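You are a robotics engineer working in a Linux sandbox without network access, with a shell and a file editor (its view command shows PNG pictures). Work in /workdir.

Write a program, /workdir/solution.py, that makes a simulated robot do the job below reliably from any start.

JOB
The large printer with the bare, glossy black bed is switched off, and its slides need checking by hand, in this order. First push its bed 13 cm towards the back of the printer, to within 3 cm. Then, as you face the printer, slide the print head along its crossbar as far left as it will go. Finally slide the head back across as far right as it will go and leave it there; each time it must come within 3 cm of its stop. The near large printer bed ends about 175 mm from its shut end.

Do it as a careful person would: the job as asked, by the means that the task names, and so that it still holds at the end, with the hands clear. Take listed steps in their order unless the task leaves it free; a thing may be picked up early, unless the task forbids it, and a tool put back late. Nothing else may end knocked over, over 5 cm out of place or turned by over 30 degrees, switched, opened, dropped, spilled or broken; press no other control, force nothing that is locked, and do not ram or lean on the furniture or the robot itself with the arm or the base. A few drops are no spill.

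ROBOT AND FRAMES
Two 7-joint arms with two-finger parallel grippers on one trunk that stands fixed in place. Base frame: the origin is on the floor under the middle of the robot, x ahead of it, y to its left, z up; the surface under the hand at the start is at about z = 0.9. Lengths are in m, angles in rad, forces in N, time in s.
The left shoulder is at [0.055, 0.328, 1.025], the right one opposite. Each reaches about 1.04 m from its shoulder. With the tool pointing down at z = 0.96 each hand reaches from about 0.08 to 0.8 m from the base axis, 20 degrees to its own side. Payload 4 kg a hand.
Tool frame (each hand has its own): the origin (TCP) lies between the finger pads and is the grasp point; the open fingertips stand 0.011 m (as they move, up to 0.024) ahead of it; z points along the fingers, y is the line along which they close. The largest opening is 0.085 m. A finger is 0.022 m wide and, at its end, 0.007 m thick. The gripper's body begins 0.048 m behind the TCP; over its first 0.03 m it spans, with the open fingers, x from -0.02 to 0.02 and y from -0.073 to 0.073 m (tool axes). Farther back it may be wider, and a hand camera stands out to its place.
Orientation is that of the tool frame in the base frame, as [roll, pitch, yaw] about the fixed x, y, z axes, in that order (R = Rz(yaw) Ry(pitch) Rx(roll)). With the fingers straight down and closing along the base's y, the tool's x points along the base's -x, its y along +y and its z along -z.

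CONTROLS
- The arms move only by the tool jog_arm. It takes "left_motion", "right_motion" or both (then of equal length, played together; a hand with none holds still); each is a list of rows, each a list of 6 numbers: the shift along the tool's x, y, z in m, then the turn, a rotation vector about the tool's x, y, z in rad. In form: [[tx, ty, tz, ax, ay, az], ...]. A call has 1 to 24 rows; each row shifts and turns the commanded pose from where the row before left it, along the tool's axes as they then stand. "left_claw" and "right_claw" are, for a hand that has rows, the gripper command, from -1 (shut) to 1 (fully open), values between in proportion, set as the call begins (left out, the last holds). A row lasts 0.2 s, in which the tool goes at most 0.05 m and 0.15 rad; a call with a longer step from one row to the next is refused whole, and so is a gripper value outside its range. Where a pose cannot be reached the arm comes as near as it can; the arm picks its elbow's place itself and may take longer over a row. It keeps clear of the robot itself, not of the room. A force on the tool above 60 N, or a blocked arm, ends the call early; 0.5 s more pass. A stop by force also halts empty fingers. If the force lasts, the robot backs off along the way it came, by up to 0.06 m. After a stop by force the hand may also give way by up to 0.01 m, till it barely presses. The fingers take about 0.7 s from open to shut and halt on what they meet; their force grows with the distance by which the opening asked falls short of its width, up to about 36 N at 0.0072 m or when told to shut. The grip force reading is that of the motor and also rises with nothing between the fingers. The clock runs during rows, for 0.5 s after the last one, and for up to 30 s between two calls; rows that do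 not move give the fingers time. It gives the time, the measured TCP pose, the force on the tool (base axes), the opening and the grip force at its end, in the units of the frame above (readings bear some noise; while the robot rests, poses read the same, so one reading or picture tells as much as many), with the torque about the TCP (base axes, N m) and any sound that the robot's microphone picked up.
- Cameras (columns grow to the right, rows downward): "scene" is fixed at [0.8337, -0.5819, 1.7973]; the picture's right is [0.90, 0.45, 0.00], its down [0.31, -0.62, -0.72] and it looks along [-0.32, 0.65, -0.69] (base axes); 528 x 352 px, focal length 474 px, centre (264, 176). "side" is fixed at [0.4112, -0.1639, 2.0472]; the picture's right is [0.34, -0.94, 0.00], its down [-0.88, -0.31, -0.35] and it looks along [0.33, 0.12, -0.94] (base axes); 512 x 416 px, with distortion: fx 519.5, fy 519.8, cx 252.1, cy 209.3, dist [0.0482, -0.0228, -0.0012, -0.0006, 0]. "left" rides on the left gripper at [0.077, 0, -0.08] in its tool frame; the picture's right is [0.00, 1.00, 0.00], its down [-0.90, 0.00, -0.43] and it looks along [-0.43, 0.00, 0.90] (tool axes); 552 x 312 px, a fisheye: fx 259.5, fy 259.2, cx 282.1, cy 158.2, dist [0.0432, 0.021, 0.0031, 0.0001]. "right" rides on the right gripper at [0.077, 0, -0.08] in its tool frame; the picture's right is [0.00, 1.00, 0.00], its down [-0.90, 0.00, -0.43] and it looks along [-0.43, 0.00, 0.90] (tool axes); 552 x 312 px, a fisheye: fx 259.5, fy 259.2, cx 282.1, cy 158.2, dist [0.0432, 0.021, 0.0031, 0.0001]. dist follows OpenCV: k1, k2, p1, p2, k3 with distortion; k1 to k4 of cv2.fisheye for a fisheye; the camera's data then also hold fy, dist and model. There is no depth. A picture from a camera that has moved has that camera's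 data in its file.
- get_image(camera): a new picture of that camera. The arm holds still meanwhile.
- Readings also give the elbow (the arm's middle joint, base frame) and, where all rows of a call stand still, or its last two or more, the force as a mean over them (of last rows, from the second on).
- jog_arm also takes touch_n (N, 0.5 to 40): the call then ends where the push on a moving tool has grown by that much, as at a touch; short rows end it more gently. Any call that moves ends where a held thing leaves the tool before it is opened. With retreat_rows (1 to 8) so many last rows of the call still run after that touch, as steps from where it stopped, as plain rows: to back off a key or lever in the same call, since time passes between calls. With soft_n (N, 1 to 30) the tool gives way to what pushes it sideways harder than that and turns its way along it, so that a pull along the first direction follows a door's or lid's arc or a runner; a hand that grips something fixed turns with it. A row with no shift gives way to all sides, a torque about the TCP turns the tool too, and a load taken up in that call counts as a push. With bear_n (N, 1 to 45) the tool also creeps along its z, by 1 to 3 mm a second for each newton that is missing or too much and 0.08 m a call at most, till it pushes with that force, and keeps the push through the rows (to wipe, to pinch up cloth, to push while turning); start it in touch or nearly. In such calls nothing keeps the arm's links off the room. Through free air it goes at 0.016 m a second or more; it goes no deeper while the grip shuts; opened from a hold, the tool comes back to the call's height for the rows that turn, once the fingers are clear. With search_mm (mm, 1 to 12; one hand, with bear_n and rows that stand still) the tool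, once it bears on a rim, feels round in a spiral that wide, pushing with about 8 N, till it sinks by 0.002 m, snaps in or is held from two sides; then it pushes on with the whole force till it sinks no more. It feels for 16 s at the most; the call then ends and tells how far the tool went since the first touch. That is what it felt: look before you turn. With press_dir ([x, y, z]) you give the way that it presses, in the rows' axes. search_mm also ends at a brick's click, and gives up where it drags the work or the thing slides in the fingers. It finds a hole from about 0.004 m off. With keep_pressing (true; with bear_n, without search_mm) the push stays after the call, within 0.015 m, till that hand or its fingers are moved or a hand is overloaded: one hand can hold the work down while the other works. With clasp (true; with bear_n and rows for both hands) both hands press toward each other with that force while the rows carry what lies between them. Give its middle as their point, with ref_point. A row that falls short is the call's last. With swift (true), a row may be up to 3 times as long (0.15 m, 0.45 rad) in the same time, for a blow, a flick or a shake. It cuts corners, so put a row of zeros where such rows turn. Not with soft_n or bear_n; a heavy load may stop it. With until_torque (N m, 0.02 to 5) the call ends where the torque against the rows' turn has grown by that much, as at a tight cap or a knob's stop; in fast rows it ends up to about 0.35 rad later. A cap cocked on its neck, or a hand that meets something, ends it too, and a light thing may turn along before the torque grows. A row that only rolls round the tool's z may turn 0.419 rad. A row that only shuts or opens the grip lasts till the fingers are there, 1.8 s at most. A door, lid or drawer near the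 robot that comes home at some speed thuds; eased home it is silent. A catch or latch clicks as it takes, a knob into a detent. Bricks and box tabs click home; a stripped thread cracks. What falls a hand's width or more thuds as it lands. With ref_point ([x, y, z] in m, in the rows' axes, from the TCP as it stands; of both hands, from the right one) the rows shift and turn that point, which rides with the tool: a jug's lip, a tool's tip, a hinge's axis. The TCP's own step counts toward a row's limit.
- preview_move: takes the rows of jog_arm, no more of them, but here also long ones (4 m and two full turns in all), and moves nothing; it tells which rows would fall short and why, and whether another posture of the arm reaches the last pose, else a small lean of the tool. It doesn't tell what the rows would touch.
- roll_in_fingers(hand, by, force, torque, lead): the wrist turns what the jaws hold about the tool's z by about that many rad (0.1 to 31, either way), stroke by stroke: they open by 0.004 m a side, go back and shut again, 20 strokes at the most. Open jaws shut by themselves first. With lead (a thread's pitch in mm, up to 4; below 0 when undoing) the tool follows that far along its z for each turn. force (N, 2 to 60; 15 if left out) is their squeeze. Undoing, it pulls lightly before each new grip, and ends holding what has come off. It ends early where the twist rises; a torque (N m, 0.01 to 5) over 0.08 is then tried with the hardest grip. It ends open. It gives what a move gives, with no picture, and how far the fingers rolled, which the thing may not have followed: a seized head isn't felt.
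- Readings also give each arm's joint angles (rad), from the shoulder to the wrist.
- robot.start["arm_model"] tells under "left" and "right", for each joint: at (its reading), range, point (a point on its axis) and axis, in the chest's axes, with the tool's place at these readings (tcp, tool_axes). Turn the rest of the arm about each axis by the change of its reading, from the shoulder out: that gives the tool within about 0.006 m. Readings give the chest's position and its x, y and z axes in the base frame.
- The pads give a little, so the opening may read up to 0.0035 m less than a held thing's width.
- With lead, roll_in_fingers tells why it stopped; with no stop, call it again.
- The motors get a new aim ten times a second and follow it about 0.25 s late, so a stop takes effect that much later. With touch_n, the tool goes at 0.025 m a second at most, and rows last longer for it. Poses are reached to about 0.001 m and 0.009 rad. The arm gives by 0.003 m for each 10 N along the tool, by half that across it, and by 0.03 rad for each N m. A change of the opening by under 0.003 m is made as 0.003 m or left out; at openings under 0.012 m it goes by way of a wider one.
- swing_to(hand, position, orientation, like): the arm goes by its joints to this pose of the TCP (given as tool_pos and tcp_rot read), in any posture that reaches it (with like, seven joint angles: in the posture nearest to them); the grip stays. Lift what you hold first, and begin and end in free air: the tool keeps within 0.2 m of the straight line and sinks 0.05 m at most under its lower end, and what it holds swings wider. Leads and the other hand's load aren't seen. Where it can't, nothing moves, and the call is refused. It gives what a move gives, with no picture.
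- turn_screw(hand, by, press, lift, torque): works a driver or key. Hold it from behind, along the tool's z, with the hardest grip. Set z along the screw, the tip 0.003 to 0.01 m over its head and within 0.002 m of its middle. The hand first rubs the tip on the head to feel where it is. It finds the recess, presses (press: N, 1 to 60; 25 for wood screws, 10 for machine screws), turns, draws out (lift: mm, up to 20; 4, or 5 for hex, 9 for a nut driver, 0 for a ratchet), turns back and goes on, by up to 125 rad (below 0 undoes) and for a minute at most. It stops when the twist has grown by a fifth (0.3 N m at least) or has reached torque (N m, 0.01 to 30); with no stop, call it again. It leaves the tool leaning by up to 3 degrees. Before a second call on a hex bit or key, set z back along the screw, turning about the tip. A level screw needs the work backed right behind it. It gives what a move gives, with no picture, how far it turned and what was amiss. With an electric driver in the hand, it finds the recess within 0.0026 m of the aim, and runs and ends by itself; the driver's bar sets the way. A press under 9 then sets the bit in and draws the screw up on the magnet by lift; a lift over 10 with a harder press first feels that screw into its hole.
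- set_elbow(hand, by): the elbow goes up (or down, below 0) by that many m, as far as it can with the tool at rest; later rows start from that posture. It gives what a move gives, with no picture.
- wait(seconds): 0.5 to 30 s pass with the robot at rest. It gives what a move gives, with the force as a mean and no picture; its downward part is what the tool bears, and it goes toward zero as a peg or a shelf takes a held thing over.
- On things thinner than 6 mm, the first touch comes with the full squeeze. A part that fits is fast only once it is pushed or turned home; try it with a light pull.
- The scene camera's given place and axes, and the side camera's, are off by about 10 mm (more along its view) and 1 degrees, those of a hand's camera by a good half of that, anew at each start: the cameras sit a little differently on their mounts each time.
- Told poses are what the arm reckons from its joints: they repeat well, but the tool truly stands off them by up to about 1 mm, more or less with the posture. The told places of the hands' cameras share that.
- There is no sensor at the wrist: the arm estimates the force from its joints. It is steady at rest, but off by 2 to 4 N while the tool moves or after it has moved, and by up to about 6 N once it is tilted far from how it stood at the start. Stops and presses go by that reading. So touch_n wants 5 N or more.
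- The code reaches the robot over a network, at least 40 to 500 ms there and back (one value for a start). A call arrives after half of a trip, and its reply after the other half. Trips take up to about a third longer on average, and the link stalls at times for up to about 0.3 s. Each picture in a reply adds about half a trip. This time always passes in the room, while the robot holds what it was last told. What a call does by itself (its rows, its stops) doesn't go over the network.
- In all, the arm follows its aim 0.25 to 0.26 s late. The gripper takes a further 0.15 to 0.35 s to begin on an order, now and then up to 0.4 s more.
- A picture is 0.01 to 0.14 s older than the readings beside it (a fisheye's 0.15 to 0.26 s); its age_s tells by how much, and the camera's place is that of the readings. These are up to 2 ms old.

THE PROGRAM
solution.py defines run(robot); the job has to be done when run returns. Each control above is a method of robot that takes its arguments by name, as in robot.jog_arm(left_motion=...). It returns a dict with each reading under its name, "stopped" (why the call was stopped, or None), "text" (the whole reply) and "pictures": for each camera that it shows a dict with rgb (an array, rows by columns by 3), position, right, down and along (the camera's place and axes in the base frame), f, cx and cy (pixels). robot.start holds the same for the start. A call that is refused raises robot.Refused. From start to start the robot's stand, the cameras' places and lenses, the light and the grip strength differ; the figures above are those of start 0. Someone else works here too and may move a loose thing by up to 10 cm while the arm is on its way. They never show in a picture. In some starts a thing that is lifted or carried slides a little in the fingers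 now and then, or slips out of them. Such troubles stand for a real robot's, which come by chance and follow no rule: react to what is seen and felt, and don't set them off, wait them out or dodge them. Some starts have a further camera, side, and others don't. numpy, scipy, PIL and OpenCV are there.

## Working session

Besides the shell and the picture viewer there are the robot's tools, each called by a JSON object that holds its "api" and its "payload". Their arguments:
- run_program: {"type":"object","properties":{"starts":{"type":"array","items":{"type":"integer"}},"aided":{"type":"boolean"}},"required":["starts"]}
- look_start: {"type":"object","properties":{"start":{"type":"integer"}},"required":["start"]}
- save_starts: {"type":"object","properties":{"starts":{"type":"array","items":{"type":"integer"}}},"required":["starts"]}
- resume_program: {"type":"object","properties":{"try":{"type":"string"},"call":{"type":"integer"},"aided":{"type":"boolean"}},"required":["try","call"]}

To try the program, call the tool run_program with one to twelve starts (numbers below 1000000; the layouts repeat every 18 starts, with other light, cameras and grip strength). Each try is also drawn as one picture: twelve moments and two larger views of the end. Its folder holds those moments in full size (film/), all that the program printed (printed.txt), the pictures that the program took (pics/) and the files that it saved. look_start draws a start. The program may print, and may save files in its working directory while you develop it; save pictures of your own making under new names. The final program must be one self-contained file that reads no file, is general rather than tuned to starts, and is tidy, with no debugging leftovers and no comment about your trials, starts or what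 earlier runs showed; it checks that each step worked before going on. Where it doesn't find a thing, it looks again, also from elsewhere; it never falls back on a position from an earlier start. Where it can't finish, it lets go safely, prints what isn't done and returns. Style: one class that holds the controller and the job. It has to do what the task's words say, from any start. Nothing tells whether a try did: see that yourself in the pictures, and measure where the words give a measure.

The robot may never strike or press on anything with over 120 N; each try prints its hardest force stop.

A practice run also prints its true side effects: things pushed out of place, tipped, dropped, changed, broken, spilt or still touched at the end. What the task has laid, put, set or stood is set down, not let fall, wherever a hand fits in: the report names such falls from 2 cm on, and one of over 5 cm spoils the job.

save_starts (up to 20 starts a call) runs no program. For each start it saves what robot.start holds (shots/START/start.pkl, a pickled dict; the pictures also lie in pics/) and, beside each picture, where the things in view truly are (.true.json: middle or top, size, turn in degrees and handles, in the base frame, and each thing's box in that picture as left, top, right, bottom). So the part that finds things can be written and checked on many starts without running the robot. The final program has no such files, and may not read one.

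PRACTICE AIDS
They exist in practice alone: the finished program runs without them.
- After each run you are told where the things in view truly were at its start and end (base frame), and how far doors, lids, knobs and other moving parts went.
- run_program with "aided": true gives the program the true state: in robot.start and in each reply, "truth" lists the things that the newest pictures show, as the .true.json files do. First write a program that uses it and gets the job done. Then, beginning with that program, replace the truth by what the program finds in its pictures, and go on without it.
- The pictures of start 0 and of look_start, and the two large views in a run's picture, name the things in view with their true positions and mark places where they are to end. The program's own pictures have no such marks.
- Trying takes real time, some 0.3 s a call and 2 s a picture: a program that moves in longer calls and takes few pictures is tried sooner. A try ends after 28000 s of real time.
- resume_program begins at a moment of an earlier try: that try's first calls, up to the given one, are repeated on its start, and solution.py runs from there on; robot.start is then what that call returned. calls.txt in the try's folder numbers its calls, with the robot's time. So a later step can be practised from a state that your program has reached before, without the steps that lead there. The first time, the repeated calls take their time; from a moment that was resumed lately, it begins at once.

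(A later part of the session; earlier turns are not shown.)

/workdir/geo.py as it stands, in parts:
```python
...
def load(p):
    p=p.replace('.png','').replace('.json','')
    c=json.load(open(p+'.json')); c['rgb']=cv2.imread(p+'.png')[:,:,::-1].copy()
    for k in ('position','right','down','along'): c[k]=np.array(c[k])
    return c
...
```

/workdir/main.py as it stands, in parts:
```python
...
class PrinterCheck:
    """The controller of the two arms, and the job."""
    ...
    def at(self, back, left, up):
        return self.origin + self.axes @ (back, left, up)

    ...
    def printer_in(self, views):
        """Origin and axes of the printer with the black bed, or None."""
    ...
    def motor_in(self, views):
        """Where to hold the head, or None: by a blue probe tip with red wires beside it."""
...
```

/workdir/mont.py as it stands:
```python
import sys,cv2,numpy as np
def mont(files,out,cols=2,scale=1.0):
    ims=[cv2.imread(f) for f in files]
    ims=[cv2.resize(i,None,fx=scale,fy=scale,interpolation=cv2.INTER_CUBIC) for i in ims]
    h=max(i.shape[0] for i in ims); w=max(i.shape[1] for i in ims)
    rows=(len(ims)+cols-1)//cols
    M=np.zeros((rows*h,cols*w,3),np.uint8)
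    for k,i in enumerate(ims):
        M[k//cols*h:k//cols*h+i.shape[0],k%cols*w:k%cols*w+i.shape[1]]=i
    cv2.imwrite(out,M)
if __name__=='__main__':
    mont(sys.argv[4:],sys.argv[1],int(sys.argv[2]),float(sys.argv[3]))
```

```bash
cd /workdir && ls runs/007_start21 runs/007_start21/pics | head -100; cat runs/007_start21/log.txt; cat runs/007_start21/printed.txt
```

```text
runs/007_start21:
calls.txt
film
film.png
log.txt
pics
printed.txt
solution.py

runs/007_start21/pics:
000_left.json
000_left.png
000_right.json
000_right.png
000_scene.json
000_scene.png
000_side.json
000_side.png
002_left.json
002_left.png
004_right.json
004_right.png
009_right.json
009_right.png
013_right.json
013_right.png
030_right.json
030_right.png
037_right.json
037_right.png
040_right.json
040_right.png
042_right.json
042_right.png
071_right.json
071_right.png
073_right.json
073_right.png
075_right.json
075_right.png
088_right.json
088_right.png
090_right.json
090_right.png
092_right.json
092_right.png
094_right.json
094_right.png
118_right.json
118_right.png
120_right.json
120_right.png
122_right.json
122_right.png
144_right.json
144_right.png
146_right.json
146_right.png
148_right.json
148_right.png
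161_right.json
161_right.png
163_right.json
163_right.png
165_right.json
165_right.png
167_right.json
167_right.png
l jog 1.6 5 tn 0 [0.3596, 0.2391, 1.2599] F [0.0, 1.1, -0.6] gap 0.0851 q4 1.222  
   pic {'camera': 'left'}
r jog 3.4 5 tn 0 [0.3596, -0.2403, 1.2598] F [-0.9, -1.6, -0.2] gap 0.0851 q4 1.269  
   pic {'camera': 'right'}
l jog 5.5 6 tn 0 [0.33, 0.4207, 1.2192] F [-1.1, 2.3, -0.4] gap 0.0851 q4 1.443  
r swi 8.3 0 tn 0 [0.3942, -0.0864, 1.2168] F [-1.0, -0.5, -0.1] gap 0.0851 q4 1.312  
r jog 9.2 1 tn 0 [0.394, -0.0874, 1.2169] F [-0.6, -0.3, -0.7] gap 0.0851 q4 1.321  
   pic {'camera': 'right'}
r jog 11.2 1 tn 0 [0.3937, -0.0875, 1.2162] F [-1.7, 0.0, -1.1] gap 0.0 q4 1.325  
r jog 12.7 4 tn 0 [0.3736, -0.0868, 1.1065] F [-1.5, 0.3, -0.1] gap 0.0 q4 1.838  
   pic {'camera': 'right'}
r jog 14.5 5 tn 0 [0.4551, -0.0857, 1.0643] F [-0.6, 0.5, 1.0] gap 0.0 q4 1.339  
r jog 18.1 24 tn 6 [0.4545, -0.0851, 1.0345] F [-0.6, -0.4, 1.2] gap 0.0 q4 1.414  hand): the force on the tool change 
r jog 19.0 1 tn 0 [0.4549, -0.0856, 1.0598] F [0.1, -0.1, 0.5] gap 0.0 q4 1.351  
r jog 20.3 3 tn 0 [0.369, -0.0866, 1.06] F [0.3, 0.9, 0.8] gap 0.0 q4 1.583  
r jog 23.7 14 tn 6 [0.3694, -0.0864, 1.0252] F [-0.5, -1.1, 1.5] gap 0.0 q4 1.663  
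r jog 26.4 18 tn 6 [0.3883, -0.0865, 1.026] F [-2.0, -1.1, -0.6] gap 0.0 q4 1.613  hand): the force on the tool change 
r jog 31.8 24 tn 40 [0.4994, -0.0864, 1.0256] F [-10.5, -3.6, 2.2] gap 0.0 q4 1.279  
r jog 33.0 3 tn 40 [0.5146, -0.0864, 1.0258] F [-9.6, -4.8, 2.5] gap 0.0 q4 1.225  
r jog 33.8 1 tn 40 [0.5177, -0.0861, 1.0256] F [-9.9, -4.4, 1.2] gap 0.0 q4 1.213  
r jog 34.8 2 tn 0 [0.5025, -0.0868, 1.0256] F [0.7, -1.5, -0.5] gap 0.0 q4 1.286  
r jog 36.4 5 tn 0 [0.5017, -0.0873, 1.0857] F [-0.1, -0.1, -1.6] gap 0.0 q4 1.124  
r jog 38.1 5 tn 0 [0.5052, -0.0849, 1.1102] F [-0.9, 0.2, -1.2] gap 0.0 q4 1.599  
   pic {'camera': 'right'}
r jog 40.0 5 tn 0 [0.4953, -0.0847, 1.2512] F [-1.3, -0.5, -1.2] gap 0.0 q4 1.463  
r swi 52.9 0 tn 0 [0.5048, -0.0844, 1.25] F [-2.5, -0.6, -1.8] gap 0.0 q4 2.039  
r jog 53.8 1 tn 0 [0.5035, -0.0851, 1.2514] F [-2.3, 0.2, -3.9] gap 0.0 q4 2.035  
r jog 55.6 1 tn 0 [0.5041, -0.0845, 1.2511] F [-2.0, -0.1, -3.2] gap 0.0851 q4 2.033  
r jog 57.6 3 tn 0 [0.5331, -0.0053, 1.2504] F [-2.7, 0.7, -2.7] gap 0.0851 q4 1.827  
   pic {'camera': 'right'}
r jog 59.3 4 tn 0 [0.6116, 0.0778, 1.2304] F [-1.6, -1.6, -3.3] gap 0.0851 q4 1.513  
   pic {'camera': 'right'}
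r jog 61.2 2 tn 0 [0.6335, 0.0188, 1.2097] F [-2.6, 0.1, -2.1] gap 0.0851 q4 1.674  
   pic {'camera': 'right'}
r jog 62.7 3 tn 0 [0.677, -0.0621, 1.2171] F [-3.1, 0.4, -1.7] gap 0.0851 q4 1.759  
r jog 64.5 2 tn 0 [0.7272, -0.0619, 1.2166] F [-3.5, 0.0, -3.4] gap 0.0851 q4 1.628  
r jog 67.7 13 tn 6 [0.777, -0.062, 1.2173] F [-3.5, 0.1, -2.3] gap 0.0851 q4 1.482  
r jog 69.4 1 tn 0 [0.7714, -0.0634, 1.2178] F [-17.8, -4.1, -3.2] gap 0.0425 q4 1.504  
r jog 71.4 1 tn 0 [0.7713, -0.0634, 1.2178] F [-2.5, 1.3, -3.2] gap 0.0491 q4 1.506  
r jog 74.0 10 tn 22.0 [0.7742, -0.0261, 1.2181] F [-10.9, -8.1, -2.1] gap 0.0533 q4 1.412  
r jog 77.2 10 tn 15.0 [0.7742, 0.0159, 1.2181] F [-6.5, -4.3, -2.3] gap 0.0524 q4 1.312  
r jog 81.3 10 tn 15.0 [0.7723, 0.0581, 1.2185] F [-3.6, -1.9, -1.6] gap 0.0504 q4 1.199  hand): the held thing left the tool 
r jog 84.1 11 tn 17.4 [0.7729, 0.0949, 1.2184] F [-9.1, -7.2, -1.3] gap 0.052 q4 1.061  
r jog 86.7 10 tn 12.1 [0.7727, 0.1348, 1.2183] F [-8.5, -7.3, -1.8] gap 0.052 q4 0.901  
r jog 88.2 10 tn 12.0 [0.7716, 0.1372, 1.2185] F [-11.9, -9.1, -1.8] gap 0.0461 q4 0.899 hand): the force on the tool changed 
r jog 89.5 17 tn 14.3 [0.7718, 0.137, 1.2187] F [-10.0, -6.9, -3.1] gap 0.0461 q4 0.906 hand): the force on the tool changed 
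r jog 90.3 1 tn 0 [0.7734, 0.14, 1.2182] F [-10.6, -5.6, -0.8] gap 0.0527 q4 0.88  
r jog 91.9 1 tn 0 [0.7722, 0.1375, 1.2182] F [-16.6, -9.8, -1.7] gap 0.0472 q4 0.906  
r jog 94.3 1 tn 0 [0.7711, 0.1345, 1.2179] F [-2.7, 1.5, -2.5] gap 0.0488 q4 0.927  
r jog 95.7 1 tn 0 [0.771, 0.1345, 1.2181] F [-2.7, 1.6, -2.3] gap 0.0851 q4 0.927  
r jog 98.3 9 tn 0 [0.6433, 0.1363, 1.2162] F [-1.5, 0.5, -1.6] gap 0.0848 q4 1.283  
r swi 100.0 0 tn 0 [0.5009, 0.1304, 1.2506] F [-1.0, 0.2, -2.2] gap 0.0848 q4 1.461  
r jog 100.8 1 tn 0 [0.5007, 0.1305, 1.2505] F [-2.4, 0.5, -3.2] gap 0.0848 q4 1.466  
r jog 101.7 1 tn 0 [0.5007, 0.1304, 1.2506] F [-2.4, 0.5, -3.3] gap 0.0848 q4 1.464  
r jog 102.9 3 tn 0 [0.5297, 0.2106, 1.25] F [-1.9, -0.6, -2.1] gap 0.0848 q4 1.108  
   pic {'camera': 'right'}
r jog 104.6 4 tn 0 [0.6081, 0.2919, 1.2302] F [-1.5, 0.2, -3.1] gap 0.0851 q4 0.51  
   pic {'camera': 'right'}
r jog 106.0 2 tn 0 [0.6285, 0.2322, 1.2102] F [-2.3, 0.0, -2.0] gap 0.0851 q4 0.925  
   pic {'camera': 'right'}
r jog 108.4 4 tn 0 [0.6788, 0.1389, 1.2132] F [-2.1, -0.2, -2.2] gap 0.0848 q4 1.194  
r jog 109.5 2 tn 0 [0.7279, 0.1395, 1.2146] F [-2.7, -0.3, -1.8] gap 0.0848 q4 1.047  
r jog 112.7 13 tn 6 [0.7773, 0.141, 1.2154] F [-5.0, -0.4, -1.8] gap 0.0857 q4 0.869  
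r jog 113.9 1 tn 0 [0.7727, 0.1383, 1.2169] F [-16.5, -9.1, -2.2] gap 0.0491 q4 0.915  
r jog 116.4 1 tn 0 [0.7713, 0.1347, 1.2172] F [-2.6, 0.7, -2.3] gap 0.0491 q4 0.932  
r jog 117.6 1 tn 0 [0.7713, 0.1346, 1.2172] F [-2.4, 0.5, -2.3] gap 0.0851 q4 0.932  
r jog 121.0 10 tn 0 [0.6425, 0.132, 1.2181] F [-1.7, 0.2, -2.6] gap 0.0851 q4 1.295  
r jog 121.8 1 tn 0 [0.6424, 0.1321, 1.2183] F [-1.7, 0.2, -2.6] gap 0.0851 q4 1.295  
r jog 123.5 5 tn 0 [0.5289, 0.2167, 1.2501] F [-3.0, 0.6, -3.1] gap 0.0851 q4 1.082  
   pic {'camera': 'right'}
r jog 125.9 4 tn 0 [0.608, 0.298, 1.2319] F [-2.5, -0.6, -3.8] gap 0.0851 q4 0.438  
   pic {'camera': 'right'}
r jog 127.3 2 tn 0 [0.6299, 0.2366, 1.2117] F [-0.4, 0.2, -2.0] gap 0.0851 q4 0.885  
   pic {'camera': 'right'}
r jog 129.4 3 tn 0 [0.6091, 0.2676, 1.1496] F [-2.0, -0.1, -2.0] gap 0.0851 q4 0.888  
   pic {'camera': 'right'}
r jog 131.3 5 tn 0 [0.6742, 0.1382, 1.2185] F [-2.5, -0.5, -2.1] gap 0.0851 q4 1.203  
r jog 132.5 2 tn 0 [0.724, 0.1399, 1.2178] F [-1.7, -0.1, -3.5] gap 0.0851 q4 1.056  
r jog 135.7 13 tn 6 [0.774, 0.1407, 1.2188] F [-2.5, 0.3, -1.7] gap 0.0851 q4 0.873  
r jog 138.3 1 tn 0 [0.771, 0.135, 1.2191] F [-13.8, -10.5, -2.7] gap 0.0419 q4 0.904  
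r jog 140.4 1 tn 0 [0.7709, 0.135, 1.2192] F [-2.6, 0.8, -2.7] gap 0.0488 q4 0.908  
r jog 142.0 10 tn 22.0 [0.7712, 0.1373, 1.2203] F [-12.6, -7.6, -2.5] gap 0.0461 q4 0.876 hand): the force on the tool changed 
r jog 143.8 17 tn 21.8 [0.7717, 0.1371, 1.2201] F [-12.4, -8.5, -3.0] gap 0.0464 q4 0.897 hand): the force on the tool changed 
r jog 146.4 17 tn 28.9 [0.7721, 0.1384, 1.2203] F [-12.6, -9.3, -3.1] gap 0.0484 q4 0.88  hand): the force on the tool change 
r jog 150.9 17 tn 36.1 [0.7761, 0.144, 1.2199] F [-14.3, -13.2, -2.6] gap 0.0619 q4 0.77  hand): the arm was blocked (hand on 
r jog 151.8 1 tn 0 [0.7745, 0.1428, 1.2201] F [-11.5, -12.9, -2.6] gap 0.058 q4 0.808  
r jog 152.6 1 tn 0 [0.7745, 0.1427, 1.2201] F [-11.8, -13.1, -2.5] gap 0.058 q4 0.808  
r jog 154.8 1 tn 0 [0.7722, 0.1387, 1.2202] F [-5.9, -3.8, -3.4] gap 0.05 q4 0.869  SHORT
r jog 157.0 1 tn 0 [0.7718, 0.1384, 1.2201] F [-2.0, -0.3, -3.1] gap 0.0851 q4 0.878  
r jog 159.6 9 tn 0 [0.645, 0.1361, 1.2186] F [-2.1, 0.0, -3.5] gap 0.0851 q4 1.269  
r swi 161.3 0 tn 0 [0.5013, 0.1341, 1.2507] F [-1.5, -0.1, -3.2] gap 0.0851 q4 1.452  
r jog 162.1 1 tn 0 [0.5011, 0.1341, 1.2508] F [-1.0, 0.4, -3.2] gap 0.0851 q4 1.447  
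r jog 162.9 1 tn 0 [0.5011, 0.1341, 1.2509] F [-0.9, 0.4, -3.2] gap 0.0851 q4 1.447  
r jog 164.1 3 tn 0 [0.5289, 0.215, 1.2498] F [-2.1, -0.2, -1.7] gap 0.0851 q4 1.094  
   pic {'camera': 'right'}
r jog 165.9 4 tn 0 [0.6083, 0.2965, 1.2303] F [-1.9, -0.6, -3.5] gap 0.0851 q4 0.468  
   pic {'camera': 'right'}
r jog 167.1 2 tn 0 [0.6292, 0.2364, 1.2108] F [-3.5, 1.1, -3.5] gap 0.0851 q4 0.904  
   pic {'camera': 'right'}
r jog 168.8 4 tn 0 [0.6761, 0.1387, 1.2164] F [-3.0, 0.5, -2.5] gap 0.0851 q4 1.197  
r jog 169.8 2 tn 0 [0.7265, 0.14, 1.2164] F [-3.1, 0.5, -2.0] gap 0.0851 q4 1.045  
r jog 173.0 13 tn 6 [0.7761, 0.1398, 1.2161] F [-5.2, 0.1, -3.0] gap 0.0851 q4 0.871  
r jog 174.7 1 tn 0 [0.7714, 0.1356, 1.2175] F [-18.1, -10.8, -2.8] gap 0.0432 q4 0.911  
r jog 176.8 1 tn 0 [0.771, 0.1348, 1.2173] F [-1.6, 1.3, -3.0] gap 0.0488 q4 0.916  
r jog 178.3 11 tn 22.0 [0.7736, 0.1395, 1.218] F [-8.8, -4.1, -2.4] gap 0.052 q4 0.862 hand): the force on the tool changed 
r jog 180.2 17 tn 24.7 [0.7714, 0.1372, 1.2184] F [-15.7, -9.5, -2.6] gap 0.0461 q4 0.888 hand): the force on the tool changed 
r jog 182.6 17 tn 27.4 [0.7733, 0.1388, 1.2181] F [-14.1, -8.2, -2.4] gap 0.0508 q4 0.869 hand): the force on the tool changed 
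r jog 187.1 17 tn 36.7 [0.7798, 0.1419, 1.218] F [-14.8, -10.6, -2.5] gap 0.0612 q4 0.737  hand): the arm was blocked (hand on 
r jog 187.9 1 tn 0 [0.7792, 0.1409, 1.2179] F [-9.2, -9.2, -2.7] gap 0.0589 q4 0.763  
r jog 188.8 1 tn 0 [0.7791, 0.1408, 1.2179] F [-9.5, -9.4, -2.8] gap 0.0583 q4 0.766  
r jog 190.4 1 tn 0 [0.7754, 0.1389, 1.2185] F [-10.3, -4.8, -3.4] gap 0.0524 q4 0.846  
r jog 191.8 1 tn 0 [0.7778, 0.1403, 1.2183] F [-2.5, 0.3, -3.4] gap 0.0851 q4 0.813  
r jog 194.4 9 tn 0 [0.6503, 0.1435, 1.218] F [-1.9, 0.7, -2.0] gap 0.0851 q4 1.152  
r swi 196.1 0 tn 0 [0.5009, 0.1344, 1.2508] F [-1.4, 0.3, -2.9] gap 0.0851 q4 1.45  
r jog 196.9 1 tn 0 [0.501, 0.1345, 1.2506] F [-1.4, 0.2, -2.7] gap 0.0851 q4 1.449  
r jog 197.7 1 tn 0 [0.501, 0.1345, 1.2507] F [-1.3, 0.3, -2.7] gap 0.0851 q4 1.449  
r jog 199.0 3 tn 0 [0.5302, 0.2148, 1.2498] F [-1.5, 0.0, -2.6] gap 0.0851 q4 1.089  
   pic {'camera': 'right'}
r jog 200.7 4 tn 0 [0.6076, 0.2967, 1.2313] F [-3.0, -1.5, -2.5] gap 0.0851 q4 0.489  
   pic {'camera': 'right'}
r jog 201.9 2 tn 0 [0.6285, 0.237, 1.2104] F [-1.4, 0.8, -3.0] gap 0.0851 q4 0.895  
   pic {'camera': 'right'}
r jog 203.6 4 tn 0 [0.682, 0.138, 1.2117] F [-3.3, -0.2, -2.9] gap 0.0851 q4 1.199  
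r jog 204.6 2 tn 0 [0.7321, 0.1393, 1.211] F [-3.6, 0.3, -2.2] gap 0.0851 q4 1.047  
r jog 208.1 13 tn 6 [0.7826, 0.1386, 1.2126] F [-4.2, 0.0, -1.7] gap 0.0851 q4 0.867  hand): the force on the tool change 
r jog 208.9 1 tn 0 [0.7638, 0.1409, 1.2105] F [-1.6, -0.5, -2.6] gap 0.0851 q4 0.935  
r jog 210.7 1 tn 0 [0.7645, 0.1353, 1.2117] F [-7.2, -6.1, -3.3] gap 0.072 q4 0.937  
r jog 211.9 1 tn 0 [0.7646, 0.1353, 1.2117] F [-2.2, 1.6, -2.8] gap 0.072 q4 0.939  
r jog 213.3 1 tn 0 [0.7646, 0.1353, 1.2118] F [-2.7, 1.7, -3.1] gap 0.0851 q4 0.939  
r jog 215.7 9 tn 0 [0.6334, 0.1332, 1.212] F [-1.8, 0.0, -2.9] gap 0.0851 q4 1.328  
r jog 216.5 1 tn 0 [0.6338, 0.1334, 1.2118] F [-1.9, 0.1, -3.5] gap 0.0851 q4 1.326  
r jog 217.9 4 tn 0 [0.53, 0.2159, 1.2497] F [-1.3, 0.1, -2.7] gap 0.0851 q4 1.089  
   pic {'camera': 'right'}
r jog 220.3 4 tn 0 [0.6071, 0.298, 1.2333] F [-2.3, 0.0, -2.0] gap 0.0851 q4 0.456  
   pic {'camera': 'right'}
r jog 222.3 2 tn 0 [0.6302, 0.2379, 1.2085] F [-2.9, 0.1, -2.5] gap 0.0851 q4 0.894  
   pic {'camera': 'right'}
r jog 223.4 2 tn 0 [0.6088, 0.2667, 1.1513] F [-2.0, -0.2, -1.8] gap 0.0851 q4 0.887  
   pic {'camera': 'right'}
r jog 225.5 5 tn 0 [0.6748, 0.1391, 1.2164] F [-1.7, 0.6, -1.5] gap 0.0851 q4 1.201  
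r jog 226.5 2 tn 0 [0.7245, 0.1392, 1.2171] F [-1.9, 0.6, -2.5] gap 0.0851 q4 1.068  
r jog 230.5 13 tn 6 [0.7739, 0.1397, 1.2169] F [-3.2, -0.1, -3.2] gap 0.0851 q4 0.892  
r jog 232.0 1 tn 0 [0.771, 0.1349, 1.2184] F [-12.5, -7.6, -3.5] gap 0.0419 q4 0.913  
r jog 234.1 1 tn 0 [0.7709, 0.1349, 1.2185] F [-1.9, 0.2, -3.0] gap 0.0488 q4 0.915  
r jog 235.4 1 tn 0 [0.7709, 0.1349, 1.2185] F [-2.0, 0.2, -2.9] gap 0.0848 q4 0.916  
r jog 238.0 9 tn 0 [0.6398, 0.1317, 1.219] F [-1.5, 0.2, -3.2] gap 0.0848 q4 1.314  
Printer front at [ 0.374 -0.087  0.96 ]; working with the right hand.
The bed has gone back 130 mm.
Stopped: the head did not reach its left stop.  Not done: slide the head to its left stop; slide the head to its right stop.
```

```bash
cd /workdir && sed -n '28,200p' runs/007_start22/log.txt; sed -n '28,200p' runs/007_start23/log.txt; cat off.py; ls runs/*
```

```text
l jog 70.0 1 tn 0 [0.4998, -0.0352, 1.2509] F [2.5, 0.6, -6.1] gap 0.0853 q4 1.745  
l jog 71.5 3 tn 0 [0.529, 0.0456, 1.2516] F [3.4, 0.7, -4.7] gap 0.0853 q4 1.908  
   pic {'camera': 'left'}
l jog 73.2 4 tn 0 [0.6098, 0.1248, 1.2316] F [1.5, 1.0, -5.9] gap 0.0853 q4 1.979  
   pic {'camera': 'left'}
l jog 74.5 2 tn 0 [0.6299, 0.0638, 1.2113] F [2.5, 1.7, -5.3] gap 0.0853 q4 1.871  
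   pic {'camera': 'left'}
l jog 76.1 3 tn 0 [0.6735, -0.0121, 1.2243] F [2.4, 2.6, -6.5] gap 0.0853 q4 1.571  
l jog 77.2 2 tn 0 [0.7244, -0.0118, 1.2239] F [1.4, -0.1, -5.5] gap 0.0853 q4 1.44  
l jog 80.5 13 tn 6 [0.7742, -0.0127, 1.2249] F [2.4, 1.2, -4.8] gap 0.0853 q4 1.29  
l jog 82.9 1 tn 0 [0.7704, -0.0146, 1.2258] F [-5.6, 1.4, -5.2] gap 0.0422 q4 1.293  
l jog 84.9 1 tn 0 [0.7704, -0.0147, 1.2259] F [2.7, 1.4, -4.8] gap 0.049 q4 1.293  
l jog 87.5 10 tn 22.0 [0.7716, 0.0193, 1.2252] F [0.1, -7.0, -3.7] gap 0.0496 q4 1.388  
l jog 90.2 10 tn 15.0 [0.7715, 0.0595, 1.2252] F [-1.0, -6.4, -3.7] gap 0.0496 q4 1.477  
l jog 92.8 10 tn 15.0 [0.7715, 0.0992, 1.225] F [-1.6, -5.7, -3.9] gap 0.0496 q4 1.55  
l jog 95.5 10 tn 15.0 [0.7717, 0.1398, 1.225] F [-1.2, -7.0, -6.0] gap 0.0496 q4 1.613  
l jog 98.2 10 tn 13.7 [0.7716, 0.1794, 1.225] F [-2.5, -6.4, -4.3] gap 0.0496 q4 1.662  
l jog 100.3 10 tn 14.3 [0.7716, 0.1923, 1.2242] F [1.4, 1.3, -4.9] gap 0.0588 q4 1.679 and): the force on the tool changed  
l jog 102.8 11 tn 22.0 [0.7691, 0.1859, 1.2241] F [0.9, -4.3, -5.0] gap 0.0422 q4 1.677 and): the force on the tool changed  
l jog 105.5 17 tn 20.4 [0.7701, 0.1877, 1.2242] F [2.6, -3.3, -4.5] gap 0.0456 q4 1.679 hand): the force on the tool changed 
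l jog 106.4 1 tn 0 [0.7717, 0.1891, 1.2237] F [-4.9, -1.0, -8.0] gap 0.0496 q4 1.672  
l jog 108.5 1 tn 0 [0.7704, 0.1854, 1.2243] F [-7.0, -3.4, -5.4] gap 0.0422 q4 1.67  
l jog 111.0 1 tn 0 [0.7703, 0.1854, 1.2244] F [1.7, 1.6, -5.5] gap 0.049 q4 1.67  
l jog 113.8 11 tn 22.0 [0.7727, 0.1575, 1.2247] F [-9.2, 8.9, -8.1] gap 0.05 q4 1.616  
l jog 116.7 11 tn 14.7 [0.7726, 0.1172, 1.2245] F [-8.1, 7.8, -6.2] gap 0.05 q4 1.555  
l jog 119.5 11 tn 15.0 [0.7727, 0.0764, 1.2245] F [-11.6, 7.2, -6.8] gap 0.05 q4 1.478  
l jog 122.4 11 tn 15.0 [0.7726, 0.0358, 1.2248] F [-13.3, 7.1, -7.4] gap 0.05 q4 1.391  
l jog 125.2 11 tn 15.0 [0.7728, -0.0043, 1.2246] F [-14.3, 8.1, -8.2] gap 0.0503 q4 1.288  
l jog 127.9 10 tn 14.0 [0.773, -0.0456, 1.2244] F [-13.0, 8.0, -6.7] gap 0.0503 q4 1.168  
l jog 130.5 10 tn 14.1 [0.7727, -0.0863, 1.2246] F [-14.1, 8.3, -5.3] gap 0.0503 q4 1.026  
l jog 133.2 10 tn 13.8 [0.7729, -0.1274, 1.2242] F [-15.2, 7.8, -8.5] gap 0.0503 q4 0.853  
l jog 135.2 10 tn 14.3 [0.7746, -0.1409, 1.2228] F [3.1, 0.9, -5.2] gap 0.0595 q4 0.759 and): the force on the tool changed  
l jog 136.8 11 tn 21.2 [0.773, -0.1383, 1.2244] F [-1.9, 3.8, -6.1] gap 0.05 q4 0.773 and): the force on the tool changed  
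l jog 138.9 17 tn 22.3 [0.7726, -0.1386, 1.2244] F [-2.8, 6.1, -6.3] gap 0.0503 q4 0.806 and): the force on the tool changed  
l jog 139.8 1 tn 0 [0.7725, -0.1391, 1.2243] F [-8.6, 7.7, -6.1] gap 0.0507 q4 0.81  
l jog 141.1 1 tn 0 [0.7711, -0.1349, 1.2247] F [-15.4, 12.7, -5.3] gap 0.0425 q4 0.846  
l jog 143.6 1 tn 0 [0.7709, -0.1348, 1.2245] F [1.8, 0.5, -5.0] gap 0.049 q4 0.866  
l jog 145.1 1 tn 0 [0.7709, -0.1348, 1.2244] F [1.9, 0.7, -5.1] gap 0.0853 q4 0.866  
l jog 147.5 9 tn 0 [0.6422, -0.134, 1.2237] F [1.7, 1.6, -4.9] gap 0.0853 q4 1.255  
l jog 149.2 5 tn 0 [0.5295, -0.0548, 1.2522] F [3.5, 0.5, -5.6] gap 0.0853 q4 1.651  
   pic {'camera': 'left'}
l jog 150.9 4 tn 0 [0.6101, 0.0259, 1.2311] F [2.4, 1.7, -6.2] gap 0.0853 q4 1.777  
   pic {'camera': 'left'}
l jog 152.8 5 tn 0 [0.4696, -0.0346, 1.2512] F [2.4, 1.1, -5.4] gap 0.0853 q4 1.77  
l jog 75.4 1 tn 0 [0.5013, 0.02, 1.2505] F [-0.1, 2.2, 4.0] gap 0.0853 q4 1.887  
l jog 77.0 3 tn 0 [0.5311, 0.1002, 1.2505] F [0.3, 0.2, 4.2] gap 0.0853 q4 2.026  
   pic {'camera': 'left'}
l jog 79.2 4 tn 0 [0.6123, 0.1796, 1.2308] F [-0.4, 1.8, 1.8] gap 0.0853 q4 2.068  
   pic {'camera': 'left'}
l jog 81.0 2 tn 0 [0.6311, 0.1193, 1.2111] F [0.4, 2.6, 3.5] gap 0.0853 q4 1.97  
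   pic {'camera': 'left'}
l jog 83.8 3 tn 0 [0.6698, 0.0337, 1.2193] F [0.3, 1.8, 3.9] gap 0.0853 q4 1.703  
l jog 85.7 2 tn 0 [0.7196, 0.0304, 1.2188] F [-0.7, 3.0, 2.7] gap 0.0853 q4 1.574  
l jog 89.2 13 tn 6 [0.7693, 0.031, 1.2191] F [-0.1, 3.0, 5.0] gap 0.0853 q4 1.431  
l jog 91.2 1 tn 0 [0.7697, 0.0343, 1.2192] F [-2.1, 5.4, 2.9] gap 0.042 q4 1.435  
l jog 93.6 1 tn 0 [0.7696, 0.0343, 1.2192] F [0.8, 1.5, 2.6] gap 0.0489 q4 1.435  
l jog 96.5 10 tn 22.0 [0.769, 0.0639, 1.2184] F [-0.4, -5.3, 1.2] gap 0.0496 q4 1.511  
l jog 99.3 10 tn 15.2 [0.7689, 0.1036, 1.2183] F [-1.0, -4.3, 3.5] gap 0.0496 q4 1.583  
l jog 102.1 10 tn 15.0 [0.7691, 0.1439, 1.2182] F [-2.6, -4.7, 2.0] gap 0.0496 q4 1.644  
l jog 105.0 10 tn 14.6 [0.7691, 0.1837, 1.2181] F [0.4, -3.9, 1.9] gap 0.0496 q4 1.693  
l jog 107.8 10 tn 15.0 [0.7691, 0.2243, 1.218] F [-1.6, -4.7, 2.7] gap 0.0496 q4 1.728  
l jog 110.4 10 tn 14.2 [0.7692, 0.2385, 1.2183] F [-1.0, 0.2, 1.3] gap 0.0491 q4 1.735 and): the force on the tool changed  
l jog 112.7 11 tn 19.1 [0.7695, 0.2385, 1.2188] F [0.8, -0.8, 3.4] gap 0.0491 q4 1.73 and): the force on the tool changed  
l jog 115.9 17 tn 22.1 [0.77, 0.241, 1.2188] F [1.1, 1.8, 0.2] gap 0.0545 q4 1.73 hand): the force on the tool changed 
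l jog 116.9 1 tn 0 [0.7694, 0.2384, 1.2195] F [-0.5, 0.4, 2.3] gap 0.0496 q4 1.726  
l jog 118.4 1 tn 0 [0.7689, 0.2349, 1.2196] F [-2.5, -4.0, 3.2] gap 0.042 q4 1.726  
l jog 120.7 1 tn 0 [0.769, 0.2349, 1.2196] F [-0.7, 2.9, 2.4] gap 0.0489 q4 1.726  
l jog 123.7 11 tn 22.0 [0.7711, 0.2076, 1.2188] F [-1.8, 8.7, 2.2] gap 0.0496 q4 1.693  
l jog 126.8 11 tn 16.2 [0.7713, 0.168, 1.2191] F [-2.0, 9.9, 3.0] gap 0.0496 q4 1.648  
l jog 129.8 11 tn 15.0 [0.7719, 0.1282, 1.2188] F [-3.5, 7.7, 1.4] gap 0.05 q4 1.59  
l jog 133.0 11 tn 15.0 [0.772, 0.0884, 1.2191] F [-3.1, 7.6, 3.6] gap 0.0496 q4 1.52  
l jog 136.0 11 tn 15.0 [0.7718, 0.0485, 1.2189] F [-5.2, 8.1, 1.7] gap 0.05 q4 1.438  
l jog 138.9 10 tn 14.5 [0.7721, 0.0081, 1.219] F [-5.1, 9.3, 3.4] gap 0.05 q4 1.34  
l jog 141.8 10 tn 13.3 [0.7719, -0.0322, 1.2189] F [-6.6, 8.5, 3.0] gap 0.05 q4 1.229  
l jog 144.7 10 tn 14.1 [0.772, -0.0737, 1.2187] F [-7.6, 9.8, 1.1] gap 0.05 q4 1.096  
l jog 147.2 10 tn 12.8 [0.7722, -0.0892, 1.2187] F [-5.9, 5.0, 1.7] gap 0.05 q4 1.033 and): the force on the tool changed  
l jog 149.1 11 tn 17.6 [0.7725, -0.0891, 1.2186] F [-3.4, 6.2, 2.2] gap 0.05 q4 1.025 and): the force on the tool changed  
l jog 151.8 17 tn 20.4 [0.7723, -0.0892, 1.2186] F [-5.7, 6.3, 1.5] gap 0.05 q4 1.035 and): the force on the tool changed  
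l jog 153.6 1 tn 0 [0.7708, -0.0891, 1.2187] F [-2.8, 6.4, 2.6] gap 0.0496 q4 1.051  
l jog 155.8 1 tn 0 [0.7705, -0.0854, 1.219] F [-7.4, 10.9, 1.6] gap 0.042 q4 1.066  
l jog 158.1 1 tn 0 [0.7704, -0.0854, 1.219] F [-0.5, 1.4, 2.0] gap 0.0489 q4 1.073  
l jog 159.7 1 tn 0 [0.7704, -0.0854, 1.219] F [-0.5, 1.5, 2.0] gap 0.0853 q4 1.073  
l jog 162.4 9 tn 0 [0.642, -0.0854, 1.2192] F [-0.3, 0.5, 2.8] gap 0.0853 q4 1.426  
l jog 164.3 5 tn 0 [0.5306, -0.0052, 1.2495] F [0.8, 2.5, 2.7] gap 0.0853 q4 1.791  
   pic {'camera': 'left'}
l jog 166.4 4 tn 0 [0.6117, 0.0755, 1.2307] F [-1.9, 2.8, 2.2] gap 0.0853 q4 1.887  
   pic {'camera': 'left'}
l jog 168.9 5 tn 0 [0.471, 0.0196, 1.2504] F [0.0, 1.1, 2.4] gap 0.0853 q4 1.915  
import glob,pickle,time,sys
from geo import *
import solution as S
np.set_printoptions(precision=4,suppress=True,linewidth=200)
class R: start=pickle.load(open('shots/0/start.pkl','rb'))
for s in (1,2,3,13):
    yc=-0.085+0.05*(s%3)
    f=[x for x in sorted(glob.glob(f'runs/005_start{s}/pics/*.png')) if 'left' in x or 'right' in x]
    V=[load(x) for x in f]
    c=S.PrinterCheck(R); t=time.time()
    a=c.printer_in(V[:4]); b=c.printer_in(V[:5])
    print(s,a[0]-[0,yc,0],np.degrees(a[1][1,0]).round(2),b[0]-[0,yc,0],np.degrees(b[1][1,0]).round(2),'shade',c.bed_shade(V[:4],*a).round(2),'far',c.bed_shade(V[:4],a[0]-[0,0.95,0],a[1]),round(time.time()-t,2))
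    for m in (S.LABEL,S.SWITCH): print('   ',[(p-[0,yc,0],v) for p,v in c.locate(V[:5],m,lambda p:0.9<p[2]<1.06 and 0.15<p[0]<0.8)][:2])
    c.origin,c.axes=b; c.bed_top=1.011-c.origin[2]
    for p in V[5:7]: print('   edge',round(c.bed_edge_in(p)+c.origin[0],4))
    m=c.motor_in(V[7:10]); print('   motor',None if m is None else c.at(*m)-[0,yc,0])
runs/002_start0:
calls.txt
film
film.png
pics
printed.txt
solution.py

runs/003_start0:
calls.txt
film
film.png
pics
printed.txt
solution.py

runs/004_start0:
calls.txt
film
film.png
pics
printed.txt
solution.py

runs/005_start1:
calls.txt
film
film.png
pics
printed.txt
solution.py

runs/005_start13:
calls.txt
film
film.png
pics
printed.txt
solution.py

runs/005_start2:
calls.txt
film
film.png
pics
printed.txt
solution.py

runs/005_start3:
calls.txt
film
film.png
pics
printed.txt
solution.py

runs/007_start21:
calls.txt
film
film.png
log.txt
pics
printed.txt
solution.py

runs/007_start22:
calls.txt
film
film.png
log.txt
pics
printed.txt
solution.py

runs/007_start23:
calls.txt
film
film.png
log.txt
pics
printed.txt
solution.py
```

```bash
cd /workdir && python3 mont.py v/h21.png 2 1.6 runs/007_start21/pics/037_right.png runs/007_start21/pics/040_right.png runs/007_start21/pics/042_right.png runs/007_start21/pics/094_right.png
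```

```text
(no output)
```

View /workdir/v/h21.png

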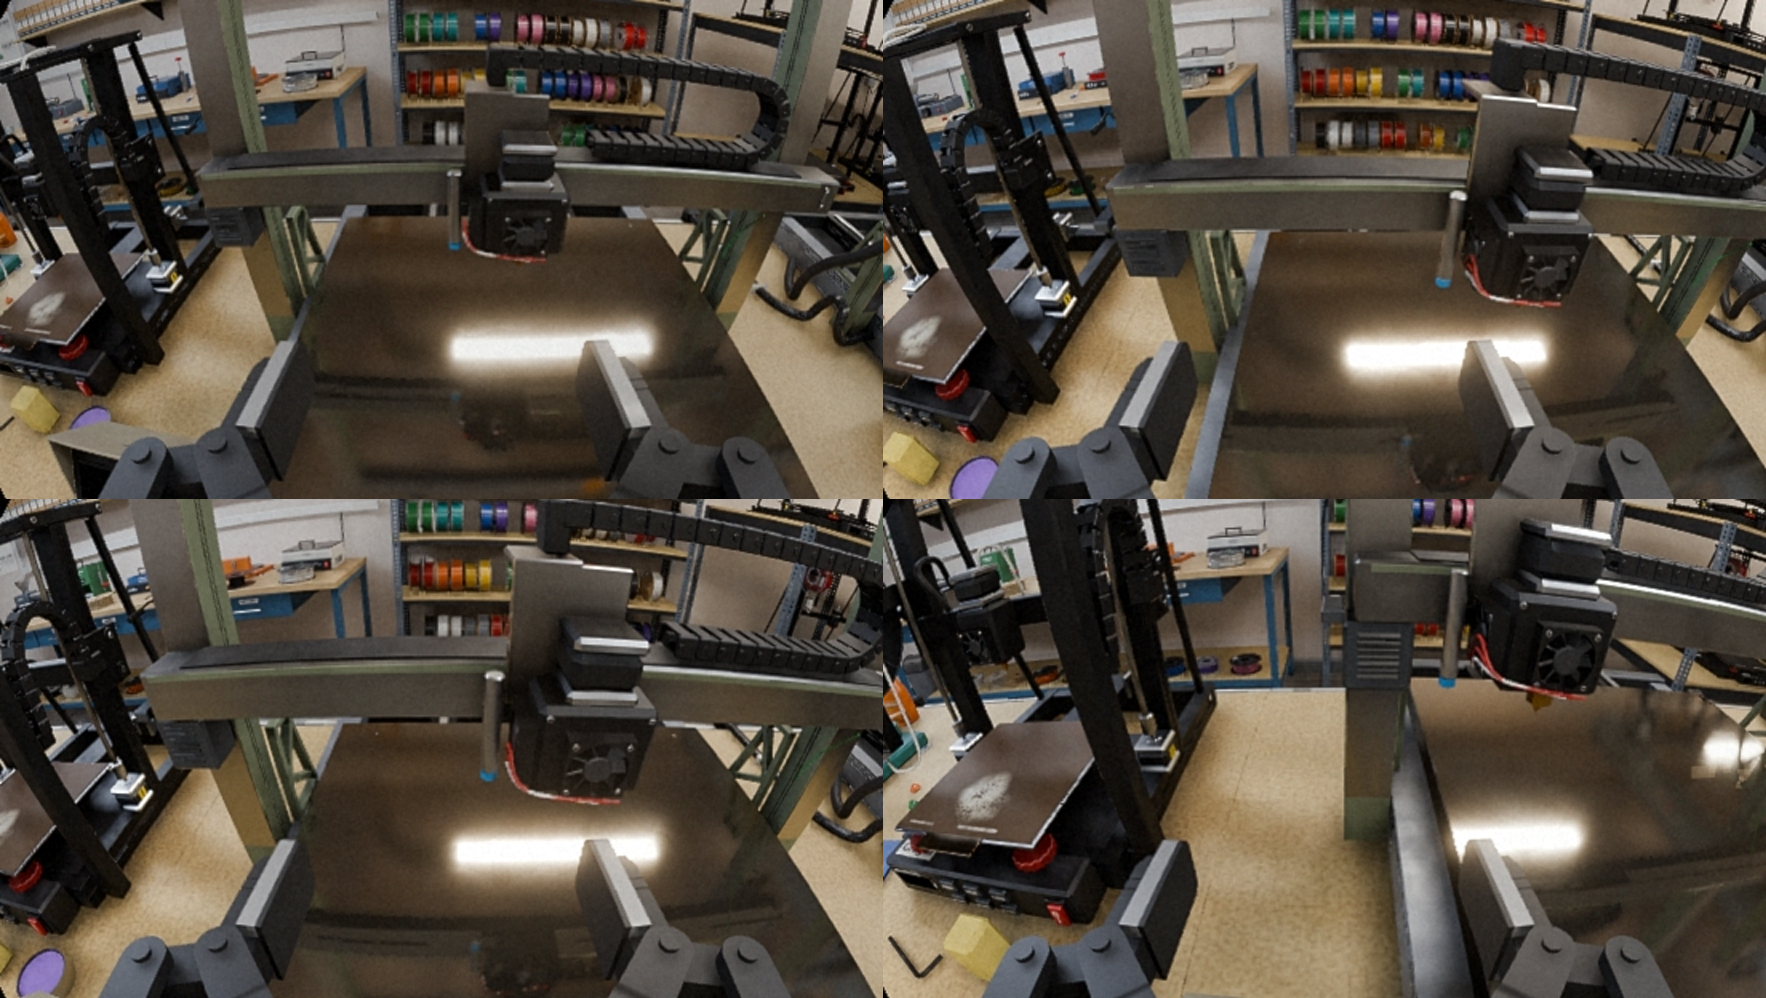

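```bash
cd /workdir && cat > off2.py <<'E'
import glob,pickle,time,sys,re
from geo import *
import main as S
np.set_printoptions(precision=4,suppress=True,linewidth=200)
class R: start=pickle.load(open('shots/0/start.pkl','rb'))
E=[]
for d in sys.argv[1:]:
    s=int(d.split('start')[1]); yc=-0.085+0.05*(s%3)
    f=[x for x in sorted(glob.glob(f'{d}/pics/*.png')) if 'left' in x or 'right' in x]
    V=[load(x) for x in f]
    c=S.PrinterCheck(R)
    b=c.printer_in(V[:5]); c.origin,c.axes=b; c.bed_top=1.011-c.origin[2]
    H=[v for v in V if v['along'][0]>0.7][:3]
    m=c.motor_in(H)
    e=c.at(*(m-S.PROBE_TO_MOTOR))-[0,yc,0]; E.append(e)
    print(s,'origin',b[0]-[0,yc,0],'yaw',np.degrees(b[1][1,0]).round(2),'tip',e, 'grip err',c.at(*m)-[0.762,yc+0.02,1.230])
print(np.mean(E,0),np.std(E,0))
E
python3 off2.py runs/005_start* runs/007_start*
```

```text
Traceback (most recent call last):
  File "/workdir/off2.py", line 15, in <module>
    e=c.at(*(m-S.PROBE_TO_MOTOR))-[0,yc,0]; E.append(e)
             ~^~~~~~~~~~~~~~~~~
TypeError: unsupported operand type(s) for -: 'NoneType' and 'float'
```

```bash
cd /workdir && sed -i "s/H=\[v for v in V if v\['along'\]\[0\]>0.7\]\[:3\]/H=V[7:10]/" off2.py && python3 off2.py runs/005_start* runs/007_start*
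```

```text
1 origin [0.3701 0.0009 0.962 ] yaw 0.27 tip [0.7718 0.0811 1.1352] grip err [-0.0039  0.003   0.0012]
13 origin [0.3696 0.0045 0.9695] yaw -0.18 tip [0.7702 0.0803 1.1371] grip err [-0.006   0.0023  0.0031]
2 origin [0.3684 0.0044 0.9642] yaw -0.12 tip [0.7776 0.0736 1.1346] grip err [ 0.0015 -0.0044  0.0006]
3 origin [ 0.368  -0.0013  0.9636] yaw -0.01 tip [0.7788 0.085  1.1321] grip err [ 0.0028  0.007  -0.0019]
21 origin [ 0.3745 -0.0017  0.9602] yaw 0.92 tip [0.7904 0.0827 1.1204] grip err [ 0.0153  0.0044 -0.0136]
22 origin [ 0.3697 -0.0001  0.9604] yaw -0.02 tip [0.788  0.0807 1.1286] grip err [ 0.012   0.0027 -0.0054]
23 origin [0.3713 0.0051 0.9603] yaw -0.1 tip [0.784  0.0755 1.123 ] grip err [ 0.0079 -0.0025 -0.011 ]
[0.7801 0.0798 1.1301] [0.0071 0.0037 0.0059]
```

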